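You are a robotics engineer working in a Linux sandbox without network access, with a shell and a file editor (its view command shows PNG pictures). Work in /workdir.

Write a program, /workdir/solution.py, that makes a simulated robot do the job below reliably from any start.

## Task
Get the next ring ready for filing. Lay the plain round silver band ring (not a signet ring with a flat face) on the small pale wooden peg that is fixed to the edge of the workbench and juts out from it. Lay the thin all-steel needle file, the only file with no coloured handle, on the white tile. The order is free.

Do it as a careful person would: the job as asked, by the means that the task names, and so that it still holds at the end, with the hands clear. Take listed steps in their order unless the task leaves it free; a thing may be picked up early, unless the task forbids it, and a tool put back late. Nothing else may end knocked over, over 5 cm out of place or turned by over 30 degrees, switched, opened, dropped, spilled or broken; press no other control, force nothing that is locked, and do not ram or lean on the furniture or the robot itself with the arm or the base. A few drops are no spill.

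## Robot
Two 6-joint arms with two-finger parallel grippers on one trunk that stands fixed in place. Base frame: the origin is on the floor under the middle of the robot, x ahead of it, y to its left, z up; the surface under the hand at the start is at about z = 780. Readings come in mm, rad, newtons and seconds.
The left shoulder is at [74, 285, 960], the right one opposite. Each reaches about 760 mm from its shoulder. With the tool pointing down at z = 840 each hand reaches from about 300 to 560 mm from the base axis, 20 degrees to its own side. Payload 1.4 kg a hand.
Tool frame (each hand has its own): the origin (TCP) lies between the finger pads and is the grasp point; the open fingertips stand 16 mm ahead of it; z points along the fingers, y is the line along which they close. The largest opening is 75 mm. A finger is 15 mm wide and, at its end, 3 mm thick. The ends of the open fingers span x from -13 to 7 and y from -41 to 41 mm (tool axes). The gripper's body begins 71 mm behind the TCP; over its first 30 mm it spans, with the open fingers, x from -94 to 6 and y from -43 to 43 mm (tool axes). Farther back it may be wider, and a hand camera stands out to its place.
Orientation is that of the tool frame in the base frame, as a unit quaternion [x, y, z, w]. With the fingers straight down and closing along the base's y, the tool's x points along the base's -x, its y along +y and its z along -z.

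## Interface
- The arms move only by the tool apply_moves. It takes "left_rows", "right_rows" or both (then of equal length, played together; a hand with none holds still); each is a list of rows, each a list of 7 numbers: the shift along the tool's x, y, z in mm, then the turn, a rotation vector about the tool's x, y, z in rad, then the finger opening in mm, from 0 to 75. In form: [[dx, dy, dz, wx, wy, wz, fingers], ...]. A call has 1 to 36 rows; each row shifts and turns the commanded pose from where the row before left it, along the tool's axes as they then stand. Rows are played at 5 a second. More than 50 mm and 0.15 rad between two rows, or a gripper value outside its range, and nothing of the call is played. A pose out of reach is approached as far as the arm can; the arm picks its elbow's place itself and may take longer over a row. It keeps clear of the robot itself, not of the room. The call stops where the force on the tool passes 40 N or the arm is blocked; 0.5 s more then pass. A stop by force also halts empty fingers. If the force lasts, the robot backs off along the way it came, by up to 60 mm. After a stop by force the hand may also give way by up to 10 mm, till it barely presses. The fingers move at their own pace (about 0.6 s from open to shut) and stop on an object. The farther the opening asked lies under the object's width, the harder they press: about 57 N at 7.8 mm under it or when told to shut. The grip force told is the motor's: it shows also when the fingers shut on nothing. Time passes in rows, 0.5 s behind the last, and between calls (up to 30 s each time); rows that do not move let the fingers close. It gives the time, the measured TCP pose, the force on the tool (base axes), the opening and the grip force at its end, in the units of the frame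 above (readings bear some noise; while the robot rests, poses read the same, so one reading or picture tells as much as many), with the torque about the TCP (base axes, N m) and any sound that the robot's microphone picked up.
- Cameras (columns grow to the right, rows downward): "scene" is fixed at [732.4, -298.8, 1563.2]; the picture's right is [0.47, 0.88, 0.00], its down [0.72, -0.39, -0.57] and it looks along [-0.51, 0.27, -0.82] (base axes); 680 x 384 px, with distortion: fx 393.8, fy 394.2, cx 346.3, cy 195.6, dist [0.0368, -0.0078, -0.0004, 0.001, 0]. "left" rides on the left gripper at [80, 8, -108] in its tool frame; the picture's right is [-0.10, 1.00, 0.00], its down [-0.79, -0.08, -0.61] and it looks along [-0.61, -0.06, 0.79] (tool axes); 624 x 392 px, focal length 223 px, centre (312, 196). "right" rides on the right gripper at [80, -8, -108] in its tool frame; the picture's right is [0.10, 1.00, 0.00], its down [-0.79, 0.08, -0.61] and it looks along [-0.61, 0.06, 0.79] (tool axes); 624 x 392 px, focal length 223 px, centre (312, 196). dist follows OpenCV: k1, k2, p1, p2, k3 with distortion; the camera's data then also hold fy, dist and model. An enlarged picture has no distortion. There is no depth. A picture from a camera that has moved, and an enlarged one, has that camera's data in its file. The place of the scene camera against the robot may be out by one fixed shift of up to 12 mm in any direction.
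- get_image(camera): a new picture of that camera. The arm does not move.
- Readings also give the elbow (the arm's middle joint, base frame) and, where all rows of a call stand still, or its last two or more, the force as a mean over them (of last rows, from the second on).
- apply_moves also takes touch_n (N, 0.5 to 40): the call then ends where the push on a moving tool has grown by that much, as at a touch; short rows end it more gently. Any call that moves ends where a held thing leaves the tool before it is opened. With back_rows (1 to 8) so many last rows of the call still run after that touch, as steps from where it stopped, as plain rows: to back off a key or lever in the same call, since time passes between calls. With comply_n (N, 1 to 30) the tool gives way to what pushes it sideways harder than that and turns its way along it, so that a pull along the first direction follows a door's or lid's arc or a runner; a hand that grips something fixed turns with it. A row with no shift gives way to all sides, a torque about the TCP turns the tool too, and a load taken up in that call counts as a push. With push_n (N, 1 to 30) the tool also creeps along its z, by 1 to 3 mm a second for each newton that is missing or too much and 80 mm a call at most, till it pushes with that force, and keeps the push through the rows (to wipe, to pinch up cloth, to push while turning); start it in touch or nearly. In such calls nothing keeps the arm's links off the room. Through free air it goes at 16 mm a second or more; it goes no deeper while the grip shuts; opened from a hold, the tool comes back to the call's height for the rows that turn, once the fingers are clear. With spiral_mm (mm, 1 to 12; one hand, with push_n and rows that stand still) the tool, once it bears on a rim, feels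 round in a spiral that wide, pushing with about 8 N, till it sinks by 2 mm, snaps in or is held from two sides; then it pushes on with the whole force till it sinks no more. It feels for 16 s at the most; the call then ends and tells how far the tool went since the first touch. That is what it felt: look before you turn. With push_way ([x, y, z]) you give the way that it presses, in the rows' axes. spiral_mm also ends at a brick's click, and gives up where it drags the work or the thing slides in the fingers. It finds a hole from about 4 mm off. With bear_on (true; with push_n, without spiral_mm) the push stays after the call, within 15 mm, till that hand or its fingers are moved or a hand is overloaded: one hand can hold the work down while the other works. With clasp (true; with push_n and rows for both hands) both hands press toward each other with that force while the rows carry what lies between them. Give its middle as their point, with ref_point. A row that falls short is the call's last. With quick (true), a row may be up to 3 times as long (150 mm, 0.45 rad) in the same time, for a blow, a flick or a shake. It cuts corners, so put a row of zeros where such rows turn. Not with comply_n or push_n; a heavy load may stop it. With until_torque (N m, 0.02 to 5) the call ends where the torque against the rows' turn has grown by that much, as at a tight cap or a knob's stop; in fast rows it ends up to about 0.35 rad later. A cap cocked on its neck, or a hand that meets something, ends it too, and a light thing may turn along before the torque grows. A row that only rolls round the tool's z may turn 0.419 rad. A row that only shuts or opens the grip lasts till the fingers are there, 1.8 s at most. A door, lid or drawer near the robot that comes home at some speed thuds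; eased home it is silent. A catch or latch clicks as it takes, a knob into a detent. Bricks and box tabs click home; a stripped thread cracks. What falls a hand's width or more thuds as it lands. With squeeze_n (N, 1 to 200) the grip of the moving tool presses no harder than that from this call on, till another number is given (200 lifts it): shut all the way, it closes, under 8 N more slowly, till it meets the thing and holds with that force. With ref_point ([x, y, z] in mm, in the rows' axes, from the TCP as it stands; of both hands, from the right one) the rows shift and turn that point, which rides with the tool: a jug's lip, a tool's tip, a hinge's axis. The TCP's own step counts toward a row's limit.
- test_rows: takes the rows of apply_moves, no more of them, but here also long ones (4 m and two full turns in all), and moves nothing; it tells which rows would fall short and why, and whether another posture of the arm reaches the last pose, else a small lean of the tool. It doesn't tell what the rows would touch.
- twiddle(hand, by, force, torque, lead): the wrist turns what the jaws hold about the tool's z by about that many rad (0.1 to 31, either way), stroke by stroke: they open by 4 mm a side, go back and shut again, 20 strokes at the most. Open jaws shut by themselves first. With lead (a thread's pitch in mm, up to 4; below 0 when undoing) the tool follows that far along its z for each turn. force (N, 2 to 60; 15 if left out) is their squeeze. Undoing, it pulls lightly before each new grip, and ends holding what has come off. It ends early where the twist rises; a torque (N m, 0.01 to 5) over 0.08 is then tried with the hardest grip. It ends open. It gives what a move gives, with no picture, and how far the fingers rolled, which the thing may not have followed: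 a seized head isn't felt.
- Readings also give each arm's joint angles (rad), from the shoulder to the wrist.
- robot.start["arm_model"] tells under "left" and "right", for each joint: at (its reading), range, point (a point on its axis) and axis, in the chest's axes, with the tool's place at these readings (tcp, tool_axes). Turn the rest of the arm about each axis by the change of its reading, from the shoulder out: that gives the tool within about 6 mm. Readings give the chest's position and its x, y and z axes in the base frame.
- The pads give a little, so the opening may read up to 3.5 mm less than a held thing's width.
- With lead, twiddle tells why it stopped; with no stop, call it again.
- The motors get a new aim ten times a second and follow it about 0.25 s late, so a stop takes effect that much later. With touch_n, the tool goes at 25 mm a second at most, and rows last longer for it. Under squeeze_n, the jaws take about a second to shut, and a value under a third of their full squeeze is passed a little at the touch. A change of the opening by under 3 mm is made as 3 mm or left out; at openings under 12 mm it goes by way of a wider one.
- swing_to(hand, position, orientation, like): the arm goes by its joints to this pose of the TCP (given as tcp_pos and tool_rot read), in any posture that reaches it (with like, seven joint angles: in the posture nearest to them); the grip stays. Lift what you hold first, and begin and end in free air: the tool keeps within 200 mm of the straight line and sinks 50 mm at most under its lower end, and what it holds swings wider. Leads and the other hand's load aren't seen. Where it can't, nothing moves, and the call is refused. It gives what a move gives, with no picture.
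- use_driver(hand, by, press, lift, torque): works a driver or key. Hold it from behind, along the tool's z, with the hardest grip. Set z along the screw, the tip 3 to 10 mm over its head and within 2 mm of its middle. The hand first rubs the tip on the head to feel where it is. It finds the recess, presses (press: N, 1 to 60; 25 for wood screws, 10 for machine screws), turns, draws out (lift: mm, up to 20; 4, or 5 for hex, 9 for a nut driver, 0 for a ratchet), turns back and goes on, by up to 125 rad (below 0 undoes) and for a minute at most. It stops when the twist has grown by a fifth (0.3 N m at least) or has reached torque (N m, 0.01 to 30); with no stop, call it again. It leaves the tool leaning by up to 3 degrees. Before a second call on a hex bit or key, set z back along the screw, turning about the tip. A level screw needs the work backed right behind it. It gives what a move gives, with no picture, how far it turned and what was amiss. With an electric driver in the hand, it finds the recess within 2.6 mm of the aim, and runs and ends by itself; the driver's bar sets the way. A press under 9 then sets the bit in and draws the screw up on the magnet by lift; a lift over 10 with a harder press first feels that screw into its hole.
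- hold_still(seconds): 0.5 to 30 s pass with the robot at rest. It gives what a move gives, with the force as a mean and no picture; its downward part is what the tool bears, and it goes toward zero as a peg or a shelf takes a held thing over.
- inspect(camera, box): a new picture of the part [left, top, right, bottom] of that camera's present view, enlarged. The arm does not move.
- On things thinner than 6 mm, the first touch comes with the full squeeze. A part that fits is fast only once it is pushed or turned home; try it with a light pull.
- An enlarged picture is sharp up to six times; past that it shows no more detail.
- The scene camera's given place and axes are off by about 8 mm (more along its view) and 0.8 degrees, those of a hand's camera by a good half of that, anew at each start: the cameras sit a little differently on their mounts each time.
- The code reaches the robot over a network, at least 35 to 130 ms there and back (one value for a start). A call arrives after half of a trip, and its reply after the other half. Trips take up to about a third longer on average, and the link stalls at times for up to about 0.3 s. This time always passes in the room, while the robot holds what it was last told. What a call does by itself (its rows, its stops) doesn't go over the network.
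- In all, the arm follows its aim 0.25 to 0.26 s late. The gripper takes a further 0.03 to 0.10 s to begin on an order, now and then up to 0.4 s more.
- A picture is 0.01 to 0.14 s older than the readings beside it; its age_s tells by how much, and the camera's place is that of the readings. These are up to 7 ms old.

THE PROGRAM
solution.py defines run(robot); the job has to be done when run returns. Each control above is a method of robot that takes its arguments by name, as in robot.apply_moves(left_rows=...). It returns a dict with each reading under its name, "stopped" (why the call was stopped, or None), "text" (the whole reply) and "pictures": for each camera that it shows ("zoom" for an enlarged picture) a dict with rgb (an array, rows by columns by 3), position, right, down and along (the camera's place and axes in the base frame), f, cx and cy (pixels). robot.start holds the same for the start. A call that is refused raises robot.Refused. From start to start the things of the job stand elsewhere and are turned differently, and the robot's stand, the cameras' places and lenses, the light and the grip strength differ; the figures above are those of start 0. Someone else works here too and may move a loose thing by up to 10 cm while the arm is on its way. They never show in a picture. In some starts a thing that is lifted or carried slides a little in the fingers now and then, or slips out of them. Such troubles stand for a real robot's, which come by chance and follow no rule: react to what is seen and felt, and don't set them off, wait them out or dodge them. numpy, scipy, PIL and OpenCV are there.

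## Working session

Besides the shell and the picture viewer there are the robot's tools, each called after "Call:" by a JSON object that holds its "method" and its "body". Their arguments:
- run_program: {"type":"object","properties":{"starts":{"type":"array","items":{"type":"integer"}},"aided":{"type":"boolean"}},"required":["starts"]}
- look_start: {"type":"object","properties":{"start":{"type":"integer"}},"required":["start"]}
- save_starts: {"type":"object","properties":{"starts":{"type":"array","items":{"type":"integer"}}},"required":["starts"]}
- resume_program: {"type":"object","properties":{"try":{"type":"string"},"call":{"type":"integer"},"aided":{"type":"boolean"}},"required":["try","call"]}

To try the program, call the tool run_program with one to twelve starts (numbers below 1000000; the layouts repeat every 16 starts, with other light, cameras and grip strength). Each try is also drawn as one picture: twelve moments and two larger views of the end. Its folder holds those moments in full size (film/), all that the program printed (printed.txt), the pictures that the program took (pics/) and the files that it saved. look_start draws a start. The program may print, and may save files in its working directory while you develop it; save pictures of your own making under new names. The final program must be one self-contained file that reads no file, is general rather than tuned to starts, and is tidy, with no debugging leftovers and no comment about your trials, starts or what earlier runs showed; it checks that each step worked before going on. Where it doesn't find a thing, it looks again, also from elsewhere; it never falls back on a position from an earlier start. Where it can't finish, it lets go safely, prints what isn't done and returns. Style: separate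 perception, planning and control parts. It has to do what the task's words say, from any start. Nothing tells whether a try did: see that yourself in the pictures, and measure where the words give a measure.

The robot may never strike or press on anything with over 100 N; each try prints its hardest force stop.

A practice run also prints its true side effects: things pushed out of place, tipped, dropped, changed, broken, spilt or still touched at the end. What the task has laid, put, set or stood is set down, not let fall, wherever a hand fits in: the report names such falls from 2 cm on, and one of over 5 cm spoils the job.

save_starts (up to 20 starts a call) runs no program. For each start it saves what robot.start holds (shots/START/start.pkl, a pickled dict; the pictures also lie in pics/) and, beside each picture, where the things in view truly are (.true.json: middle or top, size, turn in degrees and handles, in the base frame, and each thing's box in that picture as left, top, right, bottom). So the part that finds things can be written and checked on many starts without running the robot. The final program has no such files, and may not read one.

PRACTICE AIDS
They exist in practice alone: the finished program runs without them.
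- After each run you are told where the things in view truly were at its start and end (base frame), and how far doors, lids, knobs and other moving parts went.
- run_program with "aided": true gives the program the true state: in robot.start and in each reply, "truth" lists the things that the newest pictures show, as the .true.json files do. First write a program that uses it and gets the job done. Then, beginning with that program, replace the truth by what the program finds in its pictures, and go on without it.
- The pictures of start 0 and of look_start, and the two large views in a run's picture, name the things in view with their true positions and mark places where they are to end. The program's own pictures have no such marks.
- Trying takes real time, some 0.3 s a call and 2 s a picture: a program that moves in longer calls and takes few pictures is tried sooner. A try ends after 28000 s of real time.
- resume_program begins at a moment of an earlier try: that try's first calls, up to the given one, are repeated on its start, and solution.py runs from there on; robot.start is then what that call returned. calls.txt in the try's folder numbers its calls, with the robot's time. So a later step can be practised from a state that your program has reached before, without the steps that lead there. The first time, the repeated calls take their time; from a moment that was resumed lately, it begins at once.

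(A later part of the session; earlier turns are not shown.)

Call:
{"method": "run_program", "body": {"starts": [1,2,3,4,5,6]}}

```text
start 1: the program ran to its end; ended at 1138 s after 738 calls; force stops 0; side effects: none; picture: runs/009_start1/film.png
truly, at the start (base frame, mm): plain band ring middle [267.0, -139.0, 785.0], turned 9.0 degrees; bench pin middle [198.0, -168.0, 786.0], turned -90.0 degrees; half-round needle file middle [245.0, -115.0, 782.0], turned 107.0 degrees; white tile top [575.0, -97.0, 786.0], turned -94.0 degrees; signet ring middle [254.0, 29.0, 792.0], turned -96.0 degrees; signet ring middle [267.0, 72.0, 790.0], turned -92.0 degrees; signet ring middle [283.0, -6.0, 791.0], turned -100.0 degrees; signet ring middle [299.0, -4.0, 790.0], turned 158.0 degrees; signet ring middle [268.0, -46.0, 788.0], turned 78.0 degrees; signet ring middle [281.0, -58.0, 789.0], turned -126.0 degrees; paintbrush middle [357.0, -38.0, 784.0], turned -147.0 degrees; brass wire brush middle [241.0, -224.0, 798.0], turned -165.0 degrees; tweezers arm middle [296.0, -251.0, 784.0], turned to 0.0 degrees (shut 0.0, open 4.0); steel tweezers middle [304.0, -247.0, 784.0], turned -1.0 degrees; soldering brick middle [281.0, -364.0, 798.0], turned -90.0 degrees; flat-nose pliers middle [350.0, -228.0, 784.0], turned 9.0 degrees
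truly, at the end (base frame, mm): plain band ring middle [198.0, -167.0, 797.0], turned 9.0 degrees; bench pin middle [198.0, -168.0, 786.0], turned -90.0 degrees; half-round needle file middle [247.0, -115.0, 782.0], turned 91.0 degrees; white tile top [575.0, -97.0, 786.0], turned -94.0 degrees; red bottle cap middle [320.0, -145.0, 786.0], turned -90.0 degrees; crucible shard middle [302.0, -186.0, 782.0], turned -90.0 degrees; signet ring middle [281.0, -58.0, 789.0], turned -126.0 degrees; signet ring middle [268.0, -46.0, 788.0], turned 78.0 degrees; paintbrush middle [357.0, -38.0, 784.0], turned -147.0 degrees; brass wire brush middle [241.0, -224.0, 798.0], turned -165.0 degrees; flat-nose pliers handle middle [350.0, -217.0, 783.0], turned to 0.0 degrees (shut 0.0, open 28.0); flat-nose pliers middle [350.0, -228.0, 784.0], turned 9.0 degrees; steel tweezers middle [304.0, -247.0, 784.0], turned -1.0 degrees; tweezers arm middle [296.0, -251.0, 784.0], turned to 0.0 degrees (shut 0.0, open 4.0); signet ring middle [283.0, -6.0, 791.0], turned -100.0 degrees; signet ring middle [299.0, -4.0, 790.0], turned 158.0 degrees
truly, parts that move: tweezers arm turns from 0 (shut) to 4 (open) degrees: 0 at the start, 0 to 0 on the way, 0 at the end; polishing mop turns from 0 (shut) to 360 (open) degrees: -0 at the start, -0 to -0 on the way, -0 at the end; polisher switch turns from 13 (shut) to -13 (open) degrees: 13 at the start, 13 to 13 on the way, 13 at the end; flat-nose pliers handle turns from 0 (shut) to 28 (open) degrees: 0 at the start, 0 to 0 on the way, 0 at the end; round-nose pliers handle turns from 0 (shut) to 28 (open) degrees: 0 at the start, 0 to 0 on the way, 0 at the end; catch drawer slides from 0 (shut) to 270 (open) mm: 0 at the start, 0 to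 0 on the way, 0 at the end
ceback (most recent call last):
  File "solution.py", line 1674, in run
    try: _run(r)
         ~~~~^^^
  File "solution.py", line 1645, in run
    errand.do()
    ~~~~~~~~~^^
  File "solution.py", line 1470, in do
    raise Trouble("every attempt failed")
<run_path>.Trouble: every attempt failed

start 2: the program ran to its end; ended at 1026 s after 660 calls; force stops 0; side effects: none; picture: runs/009_start2/film.png
truly, at the start (base frame, mm): plain band ring middle [236.0, -172.0, 785.0], turned 115.0 degrees; bench pin middle [198.0, -168.0, 786.0], turned -90.0 degrees; half-round needle file middle [245.0, -115.0, 782.0], turned 107.0 degrees; white tile top [575.0, -97.0, 786.0], turned -94.0 degrees; signet ring middle [267.0, 72.0, 790.0], turned -92.0 degrees; signet ring middle [254.0, 29.0, 792.0], turned -96.0 degrees; signet ring middle [283.0, -6.0, 791.0], turned -100.0 degrees; signet ring middle [299.0, -4.0, 790.0], turned 158.0 degrees; signet ring middle [268.0, -46.0, 788.0], turned 78.0 degrees; brass wire brush middle [241.0, -223.0, 798.0], turned -165.0 degrees; signet ring middle [281.0, -58.0, 789.0], turned -126.0 degrees; steel tweezers middle [304.0, -247.0, 784.0], turned -1.0 degrees; tweezers arm middle [296.0, -251.0, 784.0], turned to 0.0 degrees (shut 0.0, open 4.0); flat-nose pliers middle [350.0, -228.0, 784.0], turned 9.0 degrees; flat-nose pliers handle middle [350.0, -217.0, 783.0], turned to 0.0 degrees (shut 0.0, open 28.0); paintbrush middle [357.0, -38.0, 784.0], turned -147.0 degrees
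truly, at the end (base frame, mm): plain band ring middle [199.0, -166.0, 797.0], turned 55.0 degrees; bench pin middle [198.0, -168.0, 786.0], turned -90.0 degrees; half-round needle file middle [265.0, -107.0, 782.0], turned 101.0 degrees; white tile top [575.0, -97.0, 786.0], turned -94.0 degrees; red bottle cap middle [320.0, -145.0, 786.0], turned -90.0 degrees; crucible shard middle [302.0, -186.0, 782.0], turned -90.0 degrees; signet ring middle [281.0, -58.0, 789.0], turned -126.0 degrees; paintbrush middle [357.0, -38.0, 784.0], turned -147.0 degrees; brass wire brush middle [241.0, -223.0, 798.0], turned -165.0 degrees; signet ring middle [268.0, -46.0, 788.0], turned 78.0 degrees; flat-nose pliers handle middle [350.0, -217.0, 783.0], turned to 0.0 degrees (shut 0.0, open 28.0); flat-nose pliers middle [350.0, -228.0, 784.0], turned 9.0 degrees; steel tweezers middle [304.0, -247.0, 784.0], turned -1.0 degrees; tweezers arm middle [296.0, -251.0, 784.0], turned to 0.0 degrees (shut 0.0, open 4.0); signet ring middle [283.0, -6.0, 791.0], turned -100.0 degrees; signet ring middle [299.0, -4.0, 790.0], turned 158.0 degrees
truly, parts that move: tweezers arm turns from 0 (shut) to 4 (open) degrees: 0 at the start, 0 to 0 on the way, 0 at the end; flat-nose pliers handle turns from 0 (shut) to 28 (open) degrees: 0 at the start, 0 to 0 on the way, 0 at the end; polisher switch turns from 13 (shut) to -13 (open) degrees: 13 at the start, 13 to 13 on the way, 13 at the end; polishing mop turns from 0 (shut) to 360 (open) degrees: -0 at the start, -0 to -0 on the way, -0 at the end; round-nose pliers handle turns from 0 (shut) to 28 (open) degrees: 0 at the start, 0 to 0 on the way, 0 at the end; catch drawer slides from 0 (shut) to 270 (open) mm: 0 at the start, 0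 to 0 on the way, 0 at the end
ceback (most recent call last):
  File "solution.py", line 1674, in run
    try: _run(r)
         ~~~~^^^
  File "solution.py", line 1645, in run
    errand.do()
    ~~~~~~~~~^^
  File "solution.py", line 1470, in do
    raise Trouble("every attempt failed")
<run_path>.Trouble: every attempt failed

start 3: the program ran to its end; ended at 971 s after 627 calls; force stops 0; side effects: none; picture: runs/009_start3/film.png
truly, at the start (base frame, mm): plain band ring middle [211.0, -125.0, 785.0], turned 17.0 degrees; bench pin middle [198.0, -168.0, 786.0], turned -90.0 degrees; half-round needle file middle [245.0, -115.0, 782.0], turned 107.0 degrees; white tile top [575.0, -97.0, 786.0], turned -94.0 degrees; signet ring middle [283.0, -6.0, 791.0], turned -100.0 degrees; signet ring middle [299.0, -4.0, 790.0], turned 158.0 degrees; signet ring middle [254.0, 29.0, 792.0], turned -96.0 degrees; signet ring middle [268.0, -46.0, 788.0], turned 78.0 degrees; signet ring middle [281.0, -58.0, 789.0], turned -126.0 degrees; signet ring middle [267.0, 72.0, 790.0], turned -92.0 degrees; paintbrush middle [357.0, -38.0, 784.0], turned -147.0 degrees; red bottle cap middle [320.0, -145.0, 786.0], turned -90.0 degrees; brass wire brush middle [241.0, -224.0, 798.0], turned -165.0 degrees; tweezers arm middle [296.0, -251.0, 784.0], turned to 0.0 degrees (shut 0.0, open 4.0); steel tweezers middle [304.0, -247.0, 784.0], turned -1.0 degrees; soldering brick middle [281.0, -364.0, 798.0], turned -90.0 degrees
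truly, at the end (base frame, mm): plain band ring middle [197.0, -168.0, 797.0], turned 13.0 degrees; bench pin middle [198.0, -168.0, 786.0], turned -90.0 degrees; half-round needle file middle [241.0, -52.0, 782.0], turned 101.0 degrees; white tile top [575.0, -97.0, 786.0], turned -94.0 degrees; signet ring middle [283.0, -6.0, 791.0], turned -100.0 degrees; signet ring middle [254.0, 29.0, 792.0], turned -96.0 degrees; signet ring middle [299.0, -4.0, 790.0], turned 158.0 degrees; signet ring middle [268.0, -46.0, 788.0], turned 78.0 degrees; signet ring middle [267.0, 72.0, 790.0], turned -92.0 degrees; signet ring middle [281.0, -58.0, 789.0], turned -126.0 degrees; paintbrush middle [357.0, -38.0, 784.0], turned -147.0 degrees; red bottle cap middle [320.0, -145.0, 786.0], turned -90.0 degrees; rouge bar middle [370.0, 370.0, 791.0], turned -75.0 degrees; crucible shard middle [302.0, -186.0, 782.0], turned -90.0 degrees; polishing mop middle [520.0, 283.0, 888.0], turned to -0.0 degrees (shut 0.0, open 360.0); polisher switch middle [456.0, 385.0, 809.0], turned to 13.0 degrees (shut 13.0, open -13.0)
truly, parts that move: tweezers arm turns from 0 (shut) to 4 (open) degrees: 0 at the start, 0 to 0 on the way, 0 at the end; polisher switch turns from 13 (shut) to -13 (open) degrees: 13 at the start, 13 to 13 on the way, 13 at the end; polishing mop turns from 0 (shut) to 360 (open) degrees: -0 at the start, -0 to -0 on the way, -0 at the end; flat-nose pliers handle turns from 0 (shut) to 28 (open) degrees: 0 at the start, 0 to 0 on the way, 0 at the end; round-nose pliers handle turns from 0 (shut) to 28 (open) degrees: 0 at the start, 0 to 0 on the way, 0 at the end; catch drawer slides from 0 (shut) to 270 (open) mm: 0 at the start, 0 to 0 on the way, 0 at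 the end
ceback (most recent call last):
  File "solution.py", line 1674, in run
    try: _run(r)
         ~~~~^^^
  File "solution.py", line 1645, in run
    errand.do()
    ~~~~~~~~~^^
  File "solution.py", line 1470, in do
    raise Trouble("every attempt failed")
<run_path>.Trouble: every attempt failed

start 4: the program ran to its end; ended at 1260 s after 771 calls; force stops 0; side effects: none; picture: runs/009_start4/film.png
truly, at the start (base frame, mm): plain band ring middle [233.0, -159.0, 785.0], turned 113.0 degrees; bench pin middle [198.0, -168.0, 786.0], turned -90.0 degrees; half-round needle file middle [245.0, -115.0, 782.0], turned 107.0 degrees; white tile top [575.0, -97.0, 786.0], turned -94.0 degrees; signet ring middle [254.0, 29.0, 792.0], turned -96.0 degrees; signet ring middle [283.0, -6.0, 791.0], turned -100.0 degrees; signet ring middle [267.0, 72.0, 790.0], turned -92.0 degrees; signet ring middle [299.0, -4.0, 790.0], turned 158.0 degrees; signet ring middle [268.0, -46.0, 788.0], turned 78.0 degrees; signet ring middle [281.0, -58.0, 789.0], turned -126.0 degrees; paintbrush middle [357.0, -38.0, 784.0], turned -147.0 degrees; brass wire brush middle [241.0, -223.0, 798.0], turned -165.0 degrees; soldering brick middle [281.0, -364.0, 798.0], turned -90.0 degrees; tweezers arm middle [296.0, -251.0, 784.0], turned to 0.0 degrees (shut 0.0, open 4.0); steel tweezers middle [304.0, -247.0, 784.0], turned -1.0 degrees; flat-nose pliers middle [350.0, -228.0, 784.0], turned 9.0 degrees
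truly, at the end (base frame, mm): plain band ring middle [198.0, -168.0, 797.0], turned 113.0 degrees; bench pin middle [198.0, -168.0, 786.0], turned -90.0 degrees; half-round needle file middle [260.0, -107.0, 782.0], turned 95.0 degrees; white tile top [575.0, -97.0, 786.0], turned -94.0 degrees; red bottle cap middle [320.0, -145.0, 786.0], turned -90.0 degrees; crucible shard middle [302.0, -186.0, 782.0], turned -90.0 degrees; signet ring middle [281.0, -58.0, 789.0], turned -126.0 degrees; paintbrush middle [357.0, -38.0, 784.0], turned -147.0 degrees; signet ring middle [268.0, -46.0, 788.0], turned 78.0 degrees; flat-nose pliers handle middle [350.0, -217.0, 783.0], turned to 0.0 degrees (shut 0.0, open 28.0); brass wire brush middle [241.0, -223.0, 798.0], turned -165.0 degrees; flat-nose pliers middle [350.0, -228.0, 784.0], turned 9.0 degrees; signet ring middle [283.0, -6.0, 791.0], turned -100.0 degrees; steel tweezers middle [304.0, -247.0, 784.0], turned -1.0 degrees; signet ring middle [299.0, -4.0, 790.0], turned 158.0 degrees; tweezers arm middle [296.0, -251.0, 784.0], turned to 0.0 degrees (shut 0.0, open 4.0)
truly, parts that move: tweezers arm turns from 0 (shut) to 4 (open) degrees: 0 at the start, 0 to 0 on the way, 0 at the end; polishing mop turns from 0 (shut) to 360 (open) degrees: -0 at the start, -0 to -0 on the way, -0 at the end; polisher switch turns from 13 (shut) to -13 (open) degrees: 13 at the start, 13 to 13 on the way, 13 at the end; flat-nose pliers handle turns from 0 (shut) to 28 (open) degrees: 0 at the start, 0 to 0 on the way, 0 at the end; round-nose pliers handle turns from 0 (shut) to 28 (open) degrees: 0 at the start, 0 to 0 on the way, 0 at the end; catch drawer slides from 0 (shut) to 270 (open) mm: 0 at the start, 0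 to 0 on the way, 0 at the end
ceback (most recent call last):
  File "solution.py", line 1674, in run
    try: _run(r)
         ~~~~^^^
  File "solution.py", line 1645, in run
    errand.do()
    ~~~~~~~~~^^
  File "solution.py", line 1470, in do
    raise Trouble("every attempt failed")
<run_path>.Trouble: every attempt failed

start 5: the program ran to its end; ended at 505 s after 393 calls; force stops 0; side effects: none; picture: runs/009_start5/film.png
truly, at the start (base frame, mm): plain band ring middle [211.0, -145.0, 785.0], turned 49.0 degrees; bench pin middle [198.0, -168.0, 786.0], turned -90.0 degrees; half-round needle file middle [245.0, -115.0, 782.0], turned 107.0 degrees; white tile top [575.0, -97.0, 786.0], turned -94.0 degrees; signet ring middle [254.0, 29.0, 792.0], turned -96.0 degrees; signet ring middle [283.0, -6.0, 791.0], turned -100.0 degrees; signet ring middle [299.0, -4.0, 790.0], turned 158.0 degrees; signet ring middle [267.0, 72.0, 790.0], turned -92.0 degrees; signet ring middle [268.0, -46.0, 788.0], turned 78.0 degrees; signet ring middle [281.0, -58.0, 789.0], turned -126.0 degrees; paintbrush middle [357.0, -38.0, 784.0], turned -147.0 degrees; brass wire brush middle [241.0, -223.0, 798.0], turned -165.0 degrees; tweezers arm middle [296.0, -251.0, 784.0], turned to 0.0 degrees (shut 0.0, open 4.0); steel tweezers middle [304.0, -247.0, 784.0], turned -1.0 degrees; flat-nose pliers middle [350.0, -228.0, 784.0], turned 9.0 degrees; flat-nose pliers handle middle [350.0, -217.0, 783.0], turned to 0.0 degrees (shut 0.0, open 28.0)
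truly, at the end (base frame, mm): plain band ring middle [198.0, -168.0, 797.0], turned -12.0 degrees; bench pin middle [198.0, -168.0, 786.0], turned -90.0 degrees; half-round needle file middle [244.0, -114.0, 782.0], turned 104.0 degrees; white tile top [575.0, -97.0, 786.0], turned -94.0 degrees; signet ring middle [281.0, -58.0, 789.0], turned -126.0 degrees; signet ring middle [268.0, -46.0, 788.0], turned 78.0 degrees; signet ring middle [283.0, -6.0, 791.0], turned -100.0 degrees; signet ring middle [299.0, -4.0, 790.0], turned 158.0 degrees; paintbrush middle [357.0, -38.0, 784.0], turned -147.0 degrees; signet ring middle [254.0, 29.0, 792.0], turned -96.0 degrees; red bottle cap middle [320.0, -145.0, 786.0], turned -90.0 degrees; signet ring middle [267.0, 72.0, 790.0], turned -92.0 degrees; crucible shard middle [302.0, -186.0, 782.0], turned -90.0 degrees; brass wire brush middle [241.0, -223.0, 798.0], turned -165.0 degrees; rouge bar middle [370.0, 370.0, 791.0], turned -75.0 degrees; flat-nose pliers handle middle [350.0, -217.0, 783.0], turned to 0.0 degrees (shut 0.0, open 28.0)
truly, parts that move: tweezers arm turns from 0 (shut) to 4 (open) degrees: 0 at the start, 0 to 0 on the way, 0 at the end; flat-nose pliers handle turns from 0 (shut) to 28 (open) degrees: 0 at the start, 0 to 0 on the way, 0 at the end; polisher switch turns from 13 (shut) to -13 (open) degrees: 13 at the start, 13 to 13 on the way, 13 at the end; polishing mop turns from 0 (shut) to 360 (open) degrees: -0 at the start, -0 to -0 on the way, -0 at the end; round-nose pliers handle turns from 0 (shut) to 28 (open) degrees: 0 at the start, 0 to 0 on the way, 0 at the end; catch drawer slides from 0 (shut) to 270 (open) mm: 0 at the start, 0 to 0 on the way, 0 at the end
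ceback (most recent call last):
  File "solution.py", line 1674, in run
    try: _run(r)
         ~~~~^^^
  File "solution.py", line 1645, in run
    errand.do()
    ~~~~~~~~~^^
  File "solution.py", line 1470, in do
    raise Trouble("every attempt failed")
<run_path>.Trouble: every attempt failed

start 6: the program ran to its end; ended at 277 s after 208 calls; force stops 0; side effects: none; picture: runs/009_start6/film.png
truly, at the start (base frame, mm): plain band ring middle [236.0, -137.0, 785.0], turned 11.0 degrees; bench pin middle [198.0, -168.0, 786.0], turned -90.0 degrees; half-round needle file middle [245.0, -115.0, 782.0], turned 107.0 degrees; white tile top [575.0, -97.0, 786.0], turned -94.0 degrees; soldering brick middle [281.0, -364.0, 798.0], turned -90.0 degrees; signet ring middle [254.0, 29.0, 792.0], turned -96.0 degrees; signet ring middle [283.0, -6.0, 791.0], turned -100.0 degrees; signet ring middle [299.0, -4.0, 790.0], turned 158.0 degrees; signet ring middle [267.0, 72.0, 790.0], turned -92.0 degrees; signet ring middle [268.0, -46.0, 788.0], turned 78.0 degrees; signet ring middle [281.0, -58.0, 789.0], turned -126.0 degrees; tweezers arm middle [296.0, -251.0, 784.0], turned to 0.0 degrees (shut 0.0, open 4.0); steel tweezers middle [304.0, -247.0, 784.0], turned -1.0 degrees; paintbrush middle [357.0, -38.0, 784.0], turned -147.0 degrees; brass wire brush middle [241.0, -224.0, 798.0], turned -165.0 degrees; flat-nose pliers middle [350.0, -228.0, 784.0], turned 9.0 degrees
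truly, at the end (base frame, mm): plain band ring middle [197.0, -168.0, 797.0], turned 11.0 degrees; bench pin middle [198.0, -168.0, 786.0], turned -90.0 degrees; half-round needle file middle [580.0, -95.0, 788.0], turned 9.0 degrees; white tile top [575.0, -99.0, 786.0], turned -94.0 degrees; round-nose pliers handle middle [464.0, -411.0, 783.0], turned to 0.0 degrees (shut 0.0, open 28.0); round-nose pliers middle [470.0, -423.0, 784.0], turned 6.0 degrees; square needle file middle [489.0, -254.0, 783.0], turned -92.0 degrees; round needle file middle [467.0, -246.0, 783.0], turned -89.0 degrees; rouge bar middle [370.0, 370.0, 791.0], turned -75.0 degrees; flat needle file middle [445.0, -238.0, 783.0], turned -86.0 degrees; flat-nose pliers middle [350.0, -228.0, 784.0], turned 9.0 degrees; flat-nose pliers handle middle [350.0, -217.0, 783.0], turned to 0.0 degrees (shut 0.0, open 28.0); polisher switch middle [456.0, 385.0, 809.0], turned to 13.0 degrees (shut 13.0, open -13.0); polishing mop middle [520.0, 283.0, 888.0], turned to -0.0 degrees (shut 0.0, open 360.0); soldering brick middle [281.0, -364.0, 798.0], turned -90.0 degrees; scale middle [525.0, -560.0, 789.0], turned -90.0 degrees
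truly, parts that move: tweezers arm turns from 0 (shut) to 4 (open) degrees: 0 at the start, 0 to 0 on the way, 0 at the end; flat-nose pliers handle turns from 0 (shut) to 28 (open) degrees: 0 at the start, 0 to 0 on the way, 0 at the end; polisher switch turns from 13 (shut) to -13 (open) degrees: 13 at the start, 13 to 13 on the way, 13 at the end; polishing mop turns from 0 (shut) to 360 (open) degrees: -0 at the start, -0 to -0 on the way, -0 at the end; round-nose pliers handle turns from 0 (shut) to 28 (open) degrees: 0 at the start, 0 to 0 on the way, 0 at the end; catch drawer slides from 0 (shut) to 270 (open) mm: 0 at the start, 0 to 0 on the way, 0 at the end; scale tare button slides from 0 (shut) to 2 (open) mm: -0 at the start, -0 to -0 on the way, -0 at the end
o()
    ~~~~~~~~~^^
  File "solution.py", line 1461, in do
    close = self.locate()
  File "solution.py", line 1635, in locate
    return super().locate()
           ~~~~~~~~~~~~~~^^
  File "solution.py", line 1417, in locate
    raise Trouble("it wasn't found")
<run_path>.Trouble: it wasn't found
```

```bash
cd /workdir && wc -l parts/*.py && cat parts/60_job.py
```

```text
  242 parts/10_geometry.py
  316 parts/20_views.py
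  354 parts/30_things.py
  148 parts/40_planning.py
  186 parts/50_control.py
  400 parts/60_job.py
 1646 total
# ======================================================================================
# The job
# ======================================================================================

def poses_of(table):
    return [Pose(attitude(yaw, pitch), place) for place, yaw, pitch in table]


PARKED = {SIDE: Pose(attitude(0), (330, -260, 950)), OTHER_SIDE: Pose(attitude(0), (300, 300, 960))}
NEAR_SWEEP = poses_of([((300, -220, 900), 0, -25), ((300, -150, 900), 0, -25),
                       ((300, -80, 900), 0, -25), ((260, -120, 870), 30, -25),
                       ((260, -180, 870), 0, -25)])
FAR_SWEEP = poses_of([((370, -220, 880), 0, -10), ((370, -90, 880), 15, -10),
                      ((450, -90, 890), 20, 5), ((450, -220, 890), 0, 5),
                      ((520, -180, 880), 0, 18), ((520, -100, 880), 20, 20)])
WIDE_SWEEP = poses_of([((480, 0, 900), 30, 20), ((370, 30, 900), 40, 0), ((270, 10, 900), 45, -15),
                       ((280, -330, 900), 0, -25), ((280, -430, 900), -20, -20),
                       ((400, -430, 900), -20, 0), ((490, -350, 900), -10, 15)])
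BENCH = Grid.around((430, -180), (270, 330), 1.0)
RING_SEEN, FILE_SEEN, PIN_SEEN = 0.17, 0.2, 0.25


class Scout:
    """Looks round the bench with the hand camera, and keeps what is known of it."""

    def __init__(self, arm):
        self.arm = arm
        self.edge = self.relief = self.pin = self.tile = self.ring = self.file = None

    def sweep(self, poses):
        views = []
        for pose in poses:
            if self.arm.reaches(route(self.arm.tool, pose)):
                self.arm.travel_to(pose)
                views.append(self.arm.look())
        return views

    def look_round(self, place, radius, height):
        """Whole and enlarged views of a place from several sides; none if it is out of reach."""
        wide, close = [], []
        for poses in viewpoints(place):
            poses.sort(key=lambda pose: pose.origin[1], reverse=self.arm.tool.origin[1] > place[1])
            if self.arm.reaches(route(self.arm.tool, poses[0]) + poses[1:]):
                for pose in poses:
                    self.arm.travel_to(pose)
                    wide.append(self.arm.look())
                    close.append(self.arm.close_up(wide[-1], place, radius, height))
                break
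        return wide, close

    def ever_wider(self, views):
        """The views at hand, then new ones of the bench's middle, then of all within reach."""
        if views:
            yield views
        views = self.sweep(NEAR_SWEEP + FAR_SWEEP)
        yield views
        yield views + self.sweep(WIDE_SWEEP)

    def survey(self):
        for shift in ((0, 0, 0), (-10, 35, 0), (0, -35, -10)):
            near = self.arm.calibrate([pose.plus(np.r_[shift, 0, 0, 0]) for pose in NEAR_SWEEP])
            LOG("calibrated", bool(near), self.arm.eye.mount.minus(self.arm.eye.told)[:3], [len(t.weights) for t in self.arm.tracker.ties])
            if near:
                break
        else:
            raise Trouble("the hand camera couldn't be calibrated")
        views = near + self.sweep(FAR_SWEEP)
        self.edge = find_edge(near, Grid.around((240, -150), (75, 180), 1.0))
        self.relief = find_relief(views, BENCH)
        self.tile = find_tile(views, BENCH)
        self.ring = next(iter(self.ring_guesses(views)), None)
        self.file = next(iter(self.file_guesses(views)), None)
        for cells, _ in self.shapes(self.ring, self.file, self.tile):
            self.relief[cv2.dilate(cells, BENCH.disc(7)) > 0] = 0
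        return near

    def search_pin(self, views):
        strip = Grid.around((self.edge.offset - 150 * self.edge.slope, -150), (50, 260), 1.0)
        for views in self.ever_wider(views):
            for place, height, score in pin_candidates(views, strip, self.edge):
                close = self.look_round(place, 45, height)[1] if score > PIN_SEEN else []
                pin = measure_pin(close, place, height) if close else None
                LOG("pin", place, height, score, pin and (pin.place, pin.height, pin.area))
                if pin and 350 < pin.area < 1800 and pin.margin(pin.place) > 7:
                    return pin
        raise Trouble("the bench pin wasn't found")

    def search_tile(self):
        for views in self.ever_wider([]):
            tile = find_tile(views, BENCH)
            if tile:
                return tile
        raise Trouble("the white tile wasn't found")

    def base_at(self, place):
        """How high over the bench a thing lies at this place."""
        return max([top.height for top in (self.pin, self.tile) if top and top.margin(place) > 0],
                   default=0.0)

    def ring_guesses(self, views):
        rings = ring_candidates(views, Grid(BENCH.corner, tuple(2 * n for n in BENCH.shape), 0.5), 0)
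        for top in filter(None, (self.pin, self.tile)):
            rings += ring_candidates(views, Grid.around(top.place, 60, 0.5), top.height, 1)
        rings.sort(key=lambda ring: -ring.score)
        LOG("ring guesses", [(r.place, r.base, round(r.score, 2)) for r in rings[:3]])
        return [ring for ring in rings[:3] if ring.score > 0.7 * RING_SEEN]

    def file_guesses(self, views):
        files = find_files(views, (400, -170), 330)
        LOG("file guesses", [(f.place, f.yaw, round(f.score, 2)) for f in files])
        return [file for file in files
                if file.score > 0.7 * FILE_SEEN and self.edge.inside(*file.place) > -10]

    @staticmethod
    def shapes(*things):
        """The cells that each of the things covers, and its height."""
        for thing in filter(None, things):
            yield thing.cells(BENCH), thing.height

    def clutter(self, moved, close):
        """What is in the way of moving a thing; around it, the close views tell that best."""
        patch = Grid.around(np.round(moved.place), 40, 1.0)
        corner = np.round(BENCH.cell(patch.corner)).astype(int)
        spans = (np.clip(start + np.arange(count), 0, size - 1)
                 for start, count, size in zip(corner, patch.shape, BENCH.shape))
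        heights = self.relief.copy()
        heights[np.ix_(*spans)] = find_relief(close, patch)
        heights *= self.edge.inside(*BENCH.coordinates()) > 3
        known = (self.pin, self.tile, self.ring, self.file)
        for cells, _ in self.shapes(*known):
            heights[cv2.dilate(cells, BENCH.disc(7)) > 0] = 0
        for cells, height in self.shapes(*(thing for thing in known if thing is not moved)):
            heights = np.maximum(heights, cells * np.float32(height))
        return Clutter(BENCH, heights)


class Errand:
    """Bringing one thing to its place: find it, move it, look again, until it lies there."""

    ATTEMPTS = 8
    name = words = least_width = None

    def __init__(self, scout):
        self.scout, self.arm = scout, scout.arm
        self.way_back = []

    @property
    def thing(self):
        return getattr(self.scout, self.name)

    @thing.setter
    def thing(self, thing):
        setattr(self.scout, self.name, thing)

    def locate(self):
        """Measure the thing where it should be, or else search for it. The close views of it."""
        def confirm(guess):
            found, wide, close = self.measure(guess)
            LOG(self.name, found)
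            self.thing = found
            return wide, close

        wide, close = confirm(self.thing) if self.thing else ([], [])
        if self.thing:
            return close
        for views in self.scout.ever_wider(wide):
            for guess in self.guesses(views):
                close = confirm(guess)[1]
                if self.thing:
                    return close
        raise Trouble("it wasn't found")

    def holding(self):
        return self.arm.hand.grip == 0 and self.arm.hand.opening > self.least_width

    def check_held(self):
        if not self.holding():
            raise Trouble("it isn't in the fingers")

    def carry(self, paths):
        path = next((path for path in paths if self.arm.reaches(path, 0)), None)
        if path is None:
            raise Trouble("no way to carry it was found")
        LOG("carry", [p.origin for p in path])
        self.way_back += path
        self.arm.go(path[:1], stride=8.0, pause=0)
        self.check_held()
        self.arm.go(path[1:], stride=15.0)
        self.check_held()

    def release(self, opening):
        self.way_back = []
        self.arm.set_grip(opening)
        self.arm.nudge(np.r_[0, 0, 25, 0, 0, 0])

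    def recover(self):
        """After trouble, set down what is held where it came from, and get the hand clear."""
        arm, way, self.way_back = self.arm, self.way_back, []
        if way and self.holding():
            arm.set_grip(0)
        if way and self.holding():
            here = arm.tool
            gone = [np.linalg.norm((pose.origin - way[0].origin)[:2]) for pose in way + [here]]
            behind = [pose for pose, far in zip(way[1:], gone[1:]) if far <= gone[-1]]
            if behind:
                arm.go([here.raised(behind[-1].origin[2] - here.origin[2])] + behind[::-1])
            arm.touch_down(way[0])
        elif way:
            self.thing.place = arm.tool.apply(TIP_CORNERS.mean(0))[:2]
        self.release(max(arm.hand.grip, arm.hand.opening + 8, 20))

    def do(self):
        """Returns once the thing has been seen in its place."""
        for attempt in range(self.ATTEMPTS + 1):
            close = self.locate()
            if self.is_done():
                return
            try:
                if attempt < self.ATTEMPTS:
                    self.move(self.scout.clutter(self.thing, close))
            except Trouble as trouble:
                LOG("trouble", trouble, self.arm.hand.opening)
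                self.recover()
        raise Trouble("every attempt failed")


class RingErrand(Errand):
    name, words, least_width = "ring", "laying the ring on the bench pin", RING_WIDTH / 3

    def guesses(self, views):
        return self.scout.ring_guesses(views)

    def measure(self, guess):
        wide, close = self.scout.look_round(guess.place, 50, guess.base)
        ring = measure_ring(close, guess.place, np.arange(-2, 17, 1.5))
        LOG("measured", ring)
        return ring if ring.score > RING_SEEN else None, wide, close

    def is_done(self):
        pin = self.scout.pin
        return np.linalg.norm(self.thing.place - pin.place) < 4 and self.thing.base > pin.height - 4

    def plan(self, clutter):
        """The fingers lean back, which keeps the camera off the chest at the pin."""
        ring, pin = self.thing, self.scout.pin
        for pitch in (-25, -15, -5):
            take = self.arm.first_reachable(
                ring_holds(clutter, ring.place, ring.base, pitch, (33, 29, 26)))
            leave = take and self.arm.first_reachable(
                ring_holds(clutter, pin.place, pin.height, pitch, (42, 34)))
            if leave:
                return take, leave
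        raise Trouble("it can't be reached")

    def sight(self, place, base):
        """The ring as seen from where the hand is."""
        view = self.arm.close_up(self.arm.look(), place, RING_WIDTH + 3, base + RIM_HEIGHT)
        ring = measure_ring([view], place, [base])
        LOG("sight ring", ring, ring.place - place)
        return ring

    def take(self, hold):
        arm = self.arm
        arm.travel_to(hold.pose.raised(35), hold.opening)
        for height in (13, 0):
            ring = self.sight(hold.place, self.thing.base)
            if ring.score < 0.7 * RING_SEEN or np.linalg.norm(ring.place - hold.place) > 4:
                raise Trouble("it has been moved")
            hold.place = self.thing.place = ring.place
            miss = arm.settle(hold.pose.raised(height))
            LOG("settled", height, hold.pose.raised(height).minus(arm.tool)[:3])
        if miss > 3.5:
            raise Trouble("the fingers didn't get round it")
        arm.set_grip(0, squeeze_n=25)
        self.way_back = [arm.tool]
        LOG("grip", arm.hand.opening, hold.pose.minus(arm.tool)[:3])
        self.check_held()

    def move(self, clutter):
        arm, pin, ring = self.arm, self.scout.pin, self.thing
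        if abs(ring.base - self.scout.base_at(ring.place)) < 4:
            ring.base = self.scout.base_at(ring.place)
        take, leave = self.plan(clutter)
        LOG("holds", [(h.yaw, h.pitch, h.opening, round(clutter.conflict([h.pose], hand_points(h.opening)), 1)) for h in (take, leave)])
        self.take(take)
        foot = arm.tool.inverse().apply(above_bench(ring.place, ring.base)) * [1, 0, 1]
        band = foot + [RING_WIDTH / 2 * heading(a) @ arm.tool.axes for a in range(0, 360, 20)]
        goal = above_bench(pin.place, pin.height)
        pose = pose_with(leave.pose.axes, foot, goal)
        over_bench = (0 if pin.margin(ring.place) > 0 else RING_WIDTH, 0, 0)
        self.carry(carries(clutter, arm.tool, pose, band, pose.origin[2] + np.arange(9, 35, 6),
                           over_bench))
        seen = arm.tool.apply(foot)
        held = self.sight(seen[:2], seen[2] - BENCH_Z)
        if held.score > RING_SEEN / 2:
            foot = arm.tool.inverse().apply(above_bench(held.place, held.base)) * [1, 0, 1]
            pose = pose_with(leave.pose.axes, foot, goal)
        arm.settle(pose.raised(4), tolerance=0.6)
        self.check_held()
        LOG("touch", arm.touch_down(pose), pose.minus(arm.tool)[:3], arm.hand.opening)
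        self.thing = Ring(pin.place, pin.height)
        self.release(leave.opening)


class FileErrand(Errand):
    name, words, least_width = "file", "laying the all-steel file on the white tile", 0.7

    def guesses(self, views):
        return self.scout.file_guesses(views)

    def measure(self, guess):
        scout = self.scout
        wide, close = scout.look_round(guess.place, 85, guess.base)
        if scout.tile and scout.tile.margin(guess.place) > -30:
            scout.tile = find_tile(wide, Grid.around(scout.tile.place, 160, 1.0)) or scout.tile
            LOG("tile", scout.tile.place, scout.tile.area)
        guess.base = scout.base_at(guess.place)
        file = measure_file(close, guess, reach=15, swing=10)
        LOG("measured", file)
        return file if file and file.score > FILE_SEEN else None, wide, close

    def is_done(self):
        tile = self.scout.tile
        return tile.margin(self.thing.place) > 0.5 * tile.margin(tile.place)

    def leave_hold(self, clutter, take):
        ahead = (self.thing.place - take.place) @ heading(take.yaw)[:2]
        return self.arm.first_reachable(tile_holds(clutter, self.scout.tile, ahead, take.pitch))

    def plan(self, clutter):
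        for take in file_holds(clutter, self.thing):
            leave = self.arm.first_reachable([take]) and self.leave_hold(clutter, take)
            if leave:
                return take, leave
        raise Trouble("it can't be reached")

    def take(self, hold):
        arm, known = self.arm, self.thing
        across = heading(known.yaw + 90)[:2]
        arm.travel_to(hold.pose.raised(50), hold.opening)
        for height in (14, 5):
            file = measure_file([arm.close_up(arm.look(), known.place, 80, known.base)], known)
            LOG("sight file", file, file and file.place - known.place)
            if file is None or file.score < 0.7 * FILE_SEEN:
                raise Trouble("it has been moved")
            hold.place = hold.place + across * ((file.along(-12) - hold.place) @ across)
            arm.settle(hold.pose.raised(height), tolerance=1.5)
        miss = arm.touch_down(hold.pose)
        LOG("touch", miss, hold.pose.minus(arm.tool)[:3])
        arm.set_grip(0, squeeze_n=30)
        self.way_back = [arm.tool]
        LOG("grip", arm.hand.opening, hold.pose.minus(arm.tool)[:3])
        self.check_held()

    def tile_has_stayed(self):
        """Look for the tile from where the hand is, and note where it now lies."""
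        known = self.scout.tile
        grid = Grid.around(known.place, 170, 1.0)
        tile = find_tile([self.arm.look()], grid)
        LOG("tile seen", tile and (tile.place, tile.area), self.arm.hand.opening)
        if tile and (tile.cells(grid) & known.cells(grid)).sum() > 0.85 * tile.area:
            return True
        self.scout.tile = tile
        return False

    def move(self, clutter):
        arm, file = self.arm, self.thing
        take, leave = self.plan(clutter)
        LOG("holds", [(h.yaw, h.pitch, h.opening, round(clutter.conflict([h.pose], hand_points(h.opening)), 1)) for h in (take, leave)])
        self.take(take)
        rod = arm.tool.inverse().apply([above_bench(place, file.base) for place in
                                        file.along(np.linspace(-0.5, 0.5, 50) * FILE_LENGTH)])
        levels = arm.tool.origin[2] - file.base + np.array([32, 39, 46])
        for _ in range(3):
            self.carry(carries(clutter, arm.tool, leave.pose, rod, levels))
            if self.tile_has_stayed():
                break
            leave = self.scout.tile and self.leave_hold(clutter, take)
            if not leave:
                raise Trouble("the tile has been moved")
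        arm.settle(leave.pose.raised(10), tolerance=2)
        self.check_held()
        LOG("touch", arm.touch_down(leave.pose), leave.pose.minus(arm.tool)[:3], arm.hand.opening)
        self.thing = File(self.scout.tile.place, file.yaw + leave.yaw - take.yaw, leave.height)
        self.release(leave.opening)

    def locate(self):
        self.scout.tile = self.scout.tile or self.scout.search_tile()
        return super().locate()


def run(robot):
    Hand(robot, OTHER_SIDE).move([PARKED[OTHER_SIDE]])
    arm = Arm(robot)
    scout = Scout(arm)
    ring, file = RingErrand(scout), FileErrand(scout)
    scout.pin = scout.search_pin(scout.survey())
    for errand in (ring, file, ring):
        errand.do()
    arm.travel_to(PARKED[SIDE])
```

```bash
cd /workdir && cat parts/50_control.py && cat exp/hook.py && cat mk.sh
```

```text
# ======================================================================================
# Control
# ======================================================================================

class Trouble(Exception):
    """A step didn't go as planned."""


class Hand:
    """One arm as its readings know it. Rows add to the command, so that is kept track of."""

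    ROW_TURN, MOST_ROWS = 0.1, 36

    def __init__(self, robot, side):
        self.robot, self.side = robot, side
        self._note(robot.start)
        self.command, self.grip = self.pose, WIDE_OPEN

    def _note(self, reply):
        axes = Rotation.from_quat(reply[self.side + "_tool_rot"]).as_matrix()
        self.pose = Pose(axes, reply[self.side + "_tcp_pos"])
        self.joints = np.array(reply[self.side + "_joint angles"])
        self.opening = reply[self.side + "_grip_width"]

    def _rows(self, poses, grip):
        steps = (a.inverse() @ b for a, b in zip([self.command] + poses, poses))
        return {self.side + "_rows": [np.r_[step.origin, turn_vector(step.axes), grip].tolist()
                                      for step in steps]}

    def reaches(self, waypoints, grip):
        return "every row is in reach" in self.robot.test_rows(**self._rows(waypoints, grip))["text"]

    def move(self, waypoints, grip=None, stride=25.0, pause=2, **options):
        """Go through the waypoints on straight lines. False if the arm stopped short."""
        self.grip = self.grip if grip is None else grip
        waypoints = [self.command] + waypoints
        poses = between(waypoints, stride, self.ROW_TURN) + waypoints[-1:] * pause
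        for k in range(0, len(poses), self.MOST_ROWS):
            part = poses[k:k + self.MOST_ROWS]
            reply = self.robot.apply_moves(**self._rows(part, self.grip), **options)
            self._note(reply)
            if reply["stopped"] or "out of reach" in reply["text"]:
                self.command = self.pose
                return False
            self.command = part[-1]
        return True


class Arm:
    """The working arm and its camera, in the corrected frame."""

    def __init__(self, robot):
        self.robot = robot
        self.hand = Hand(robot, SIDE)
        self.linkage = Linkage(robot.start)
        self.errors = ArmErrors(self.linkage)
        self.tracker = Tracker(self.errors)
        self.eye = None
        self.joints, self.travel = self.linkage.rest, np.zeros(6)
        self.residual = np.zeros(6)

    def _reading(self, pose):
        return Reading(pose, self.joints, self.travel, self.hand.opening)

    def _picture(self):
        return self.robot.get_image(camera=SIDE)["pictures"][SIDE]

    def _station(self, reading, picture):
        reading.pose = camera_pose(picture) @ self.eye.told.inverse()
        station = Station(reading, self.errors.true_pose(reading), self.eye)
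        station.overview = View(station, picture)
        return station

    @property
    def tool(self):
        return self.errors.true_pose(self._reading(self.hand.pose)).plus(self.residual)

    def drive(self, read_poses, **options):
        arrived = self.hand.move(read_poses, **options)
        joints = self.hand.joints[self.linkage.moving]
        change, self.joints = joints - self.joints, joints
        self.travel = np.where(np.abs(change) > 0.0025, np.sign(change), self.travel)
        return arrived

    def calibrate(self, read_poses):
        """Look from each pose, and find camera and arm errors. The views, or None if it failed."""
        readings, pictures = [], []
        for pose in read_poses:
            self.drive([pose], grip=WIDE_OPEN)
            readings.append(self._reading(self.hand.pose))
            pictures.append(self._picture())
        self.eye = Eye([reading.pose for reading in readings], pictures)
        self.errors.values = self.errors.MEAN.copy()
        stations = [self._station(*shot) for shot in zip(readings, pictures)]
        views = [station.overview for station in stations]
        if not self.eye.calibrate(views):
            return None
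        for view in views:
            view.mask_hand()
        return views if self.tracker.begin(stations) else None

    def look(self):
        """Take a whole picture where the hand rests, and learn from it where the hand is."""
        station = self._station(self._reading(self.hand.pose), self._picture())
        self.tracker.add(station)
        self.residual = station.tool.minus(self.errors.true_pose(station.reading))
        return station.overview

    def close_up(self, overview, place, radius, height=0.0):
        """An enlarged picture of the surroundings of a place, from where the overview was taken."""
        size = np.array(overview.shade.shape[::-1])
        pixels = overview.project([above_bench(place, height) + radius * heading(angle)
                                   for angle in range(0, 360, 30)])
        low, high = pixels.min(0), pixels.max(0)
        half = size / 2 * np.clip(((high - low) / size).max(), 1 / 6, 1)
        middle = np.clip((low + high) / 2, half, size - half)
        box = np.round(np.r_[middle - half, middle + half]).astype(int).tolist()
        return View(overview.station, self.robot.inspect(camera=SIDE, box=box)["pictures"]["zoom"])

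    def _read_poses(self, poses):
        """The read poses for true ones, or None if the arm can't take them one after another."""
        joints, found = self.joints, []
        for pose in poses:
            solution = self.errors.read_pose(pose.plus(-self.residual), joints)
            if solution is None:
                return None
            found.append(solution[0])
            joints = solution[1]
        return found

    def reaches(self, poses, grip=WIDE_OPEN):
        read_poses = self._read_poses(poses)
        return read_poses is not None and self.hand.reaches(read_poses, grip)

    def first_reachable(self, holds):
        """The first hold that the hand gets to with some room for corrections, or None."""
        for hold in holds:
            room = [hold.pose.plus(np.array([x, 0, -5, 0, 0, 0])) for x in (-5, 5)]
            if self.reaches(route(self.tool, hold.pose) + room, hold.opening):
                return hold
        return None

    def go(self, poses, **options):
        read_poses = self._read_poses(poses)
        if read_poses is None or not self.drive(read_poses, **options):
            raise Trouble("the arm stopped short")

    def travel_to(self, pose, grip=WIDE_OPEN):
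        """Take the empty hand to a pose. The fingers change only when they are clear."""
        first, *others = route(self.tool, pose)
        if self.tool.origin[2] < TRAVEL_Z - 15:
            self.go([first], pause=0)
        self.go(others, grip=grip)

    def nudge(self, step, **options):
        if not self.drive([self.hand.command.plus(step)], **{"stride": 6.0, "pause": 3, **options}):
            raise Trouble("the arm stopped short")

    def settle(self, pose, tolerance=0.8, rounds=5):
        """Work off what the soft joints leave of the way to a pose. The miss that remains."""
        for k in range(rounds):
            miss = pose.minus(self.tool)
            near = np.linalg.norm(miss[:3]) < tolerance and np.linalg.norm(miss[3:]) < 0.015
            strained = np.linalg.norm(self.hand.command.minus(self.hand.pose)[:3]) > 14
            if near or strained:
                break
            self.nudge(miss * (1.0 if k == 0 else 0.8))
        return np.linalg.norm(pose.minus(self.tool)[:3])

    def touch_down(self, pose):
        """Come down on a pose where something should bear the hand, till it does so lightly."""
        stalls = 0
        for _ in range(16):
            miss = pose.minus(self.tool)
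            if miss[2] > 6:
                raise Trouble("nothing is there to bear the hand")
            self.nudge(np.r_[0.6 * miss[:2], np.clip(miss[2] + 2, -6, -2), 0.5 * miss[3:]])
            stalls = stalls + 1 if pose.minus(self.tool)[2] - miss[2] < 0.7 else 0
            if stalls >= (2 if miss[2] > -2.5 else 3):
                return -pose.minus(self.tool)[2]
        raise Trouble("the hand didn't come to rest")

    def set_grip(self, opening, **options):
        self.drive([], grip=opening, pause=6, **options)




import pickle,time,traceback,re
np.set_printoptions(precision=1,suppress=True,linewidth=200)
_L=[];_V=[];_R=[None]
def LOG(*a):
    t=' '.join(str(x) for x in a);t=re.sub(r'np\.float\d+|array','',t);t=re.sub(r'(\d\.\d{3})\d+',r'\1',t)
    _L.append('[%.0f c%d v%d] %s'%(_R[0].t,len(_R[0].calls),len(_V),t))
class Rec:
    def __init__(s,robot):
        s.r=robot;s.start=robot.start;s.Refused=robot.Refused;s.calls=[];s.t=0
    def __getattr__(s,name):
        f=getattr(s.r,name)
        def g(**kw):
            d=f(**kw);s.t=d.get('time',s.t);s.calls.append((name,kw,{k:v for k,v in d.items() if k!='pictures'}))
            if name=='apply_moves' and (d['stopped'] or 'out of reach' in d['text'] or 'sound' in d['text'] or 'heard' in d['text']): LOG('!!',d['stopped'],[l for l in d['text'].split('\n') if not re.match(r'(left|right|chest|time)',l)])
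            return d
        return g
_vi=View.__init__
def _vinit(s,*a): _vi(s,*a);_V.append(s)
View.__init__=_vinit
_run=run
_ji=Scout.__init__;_J=[]
def _jinit(s,*a): _ji(s,*a);_J.append(s)
Scout.__init__=_jinit
def run(robot):
    _L.clear();_V.clear();_J.clear();r=_R[0]=Rec(robot);t0=time.process_time()
    try: _run(r)
    except Exception: LOG(traceback.format_exc());print(traceback.format_exc()[-300:])
    LOG('cpu',time.process_time()-t0)
    open('log.txt','w').write('\n'.join(_L)+'\n')
    out={}
    for t,v in enumerate(_V):
        st=v.station
        out[t]=dict(rgb=v.rgb,lens=v.lens,tool=(st.tool.axes,st.tool.origin),mount=(st.eye.mount.axes,st.eye.mount.origin),opening=st.reading.opening,read=(st.reading.pose.axes,st.reading.pose.origin))
    j=_J[0];ex={k:(dict(vars(v)) if hasattr(v,'__dict__') else v) for k,v in vars(j).items() if k in('pin','tile','ring','file','edge','relief')}
    pickle.dump(dict(views=out,extra=ex),open('views.pkl','wb'))
    pickle.dump(dict(start={k:v for k,v in r.start.items() if k!='pictures'},calls=r.calls),open('calls.pkl','wb'))
#!/bin/bash
# ./mk.sh [devfile]: parts (+ dev hook) -> solution.py
cd /workdir; cat parts/*.py $1 > solution.py; python3 -c "import ast;ast.parse(open('solution.py').read())"
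```

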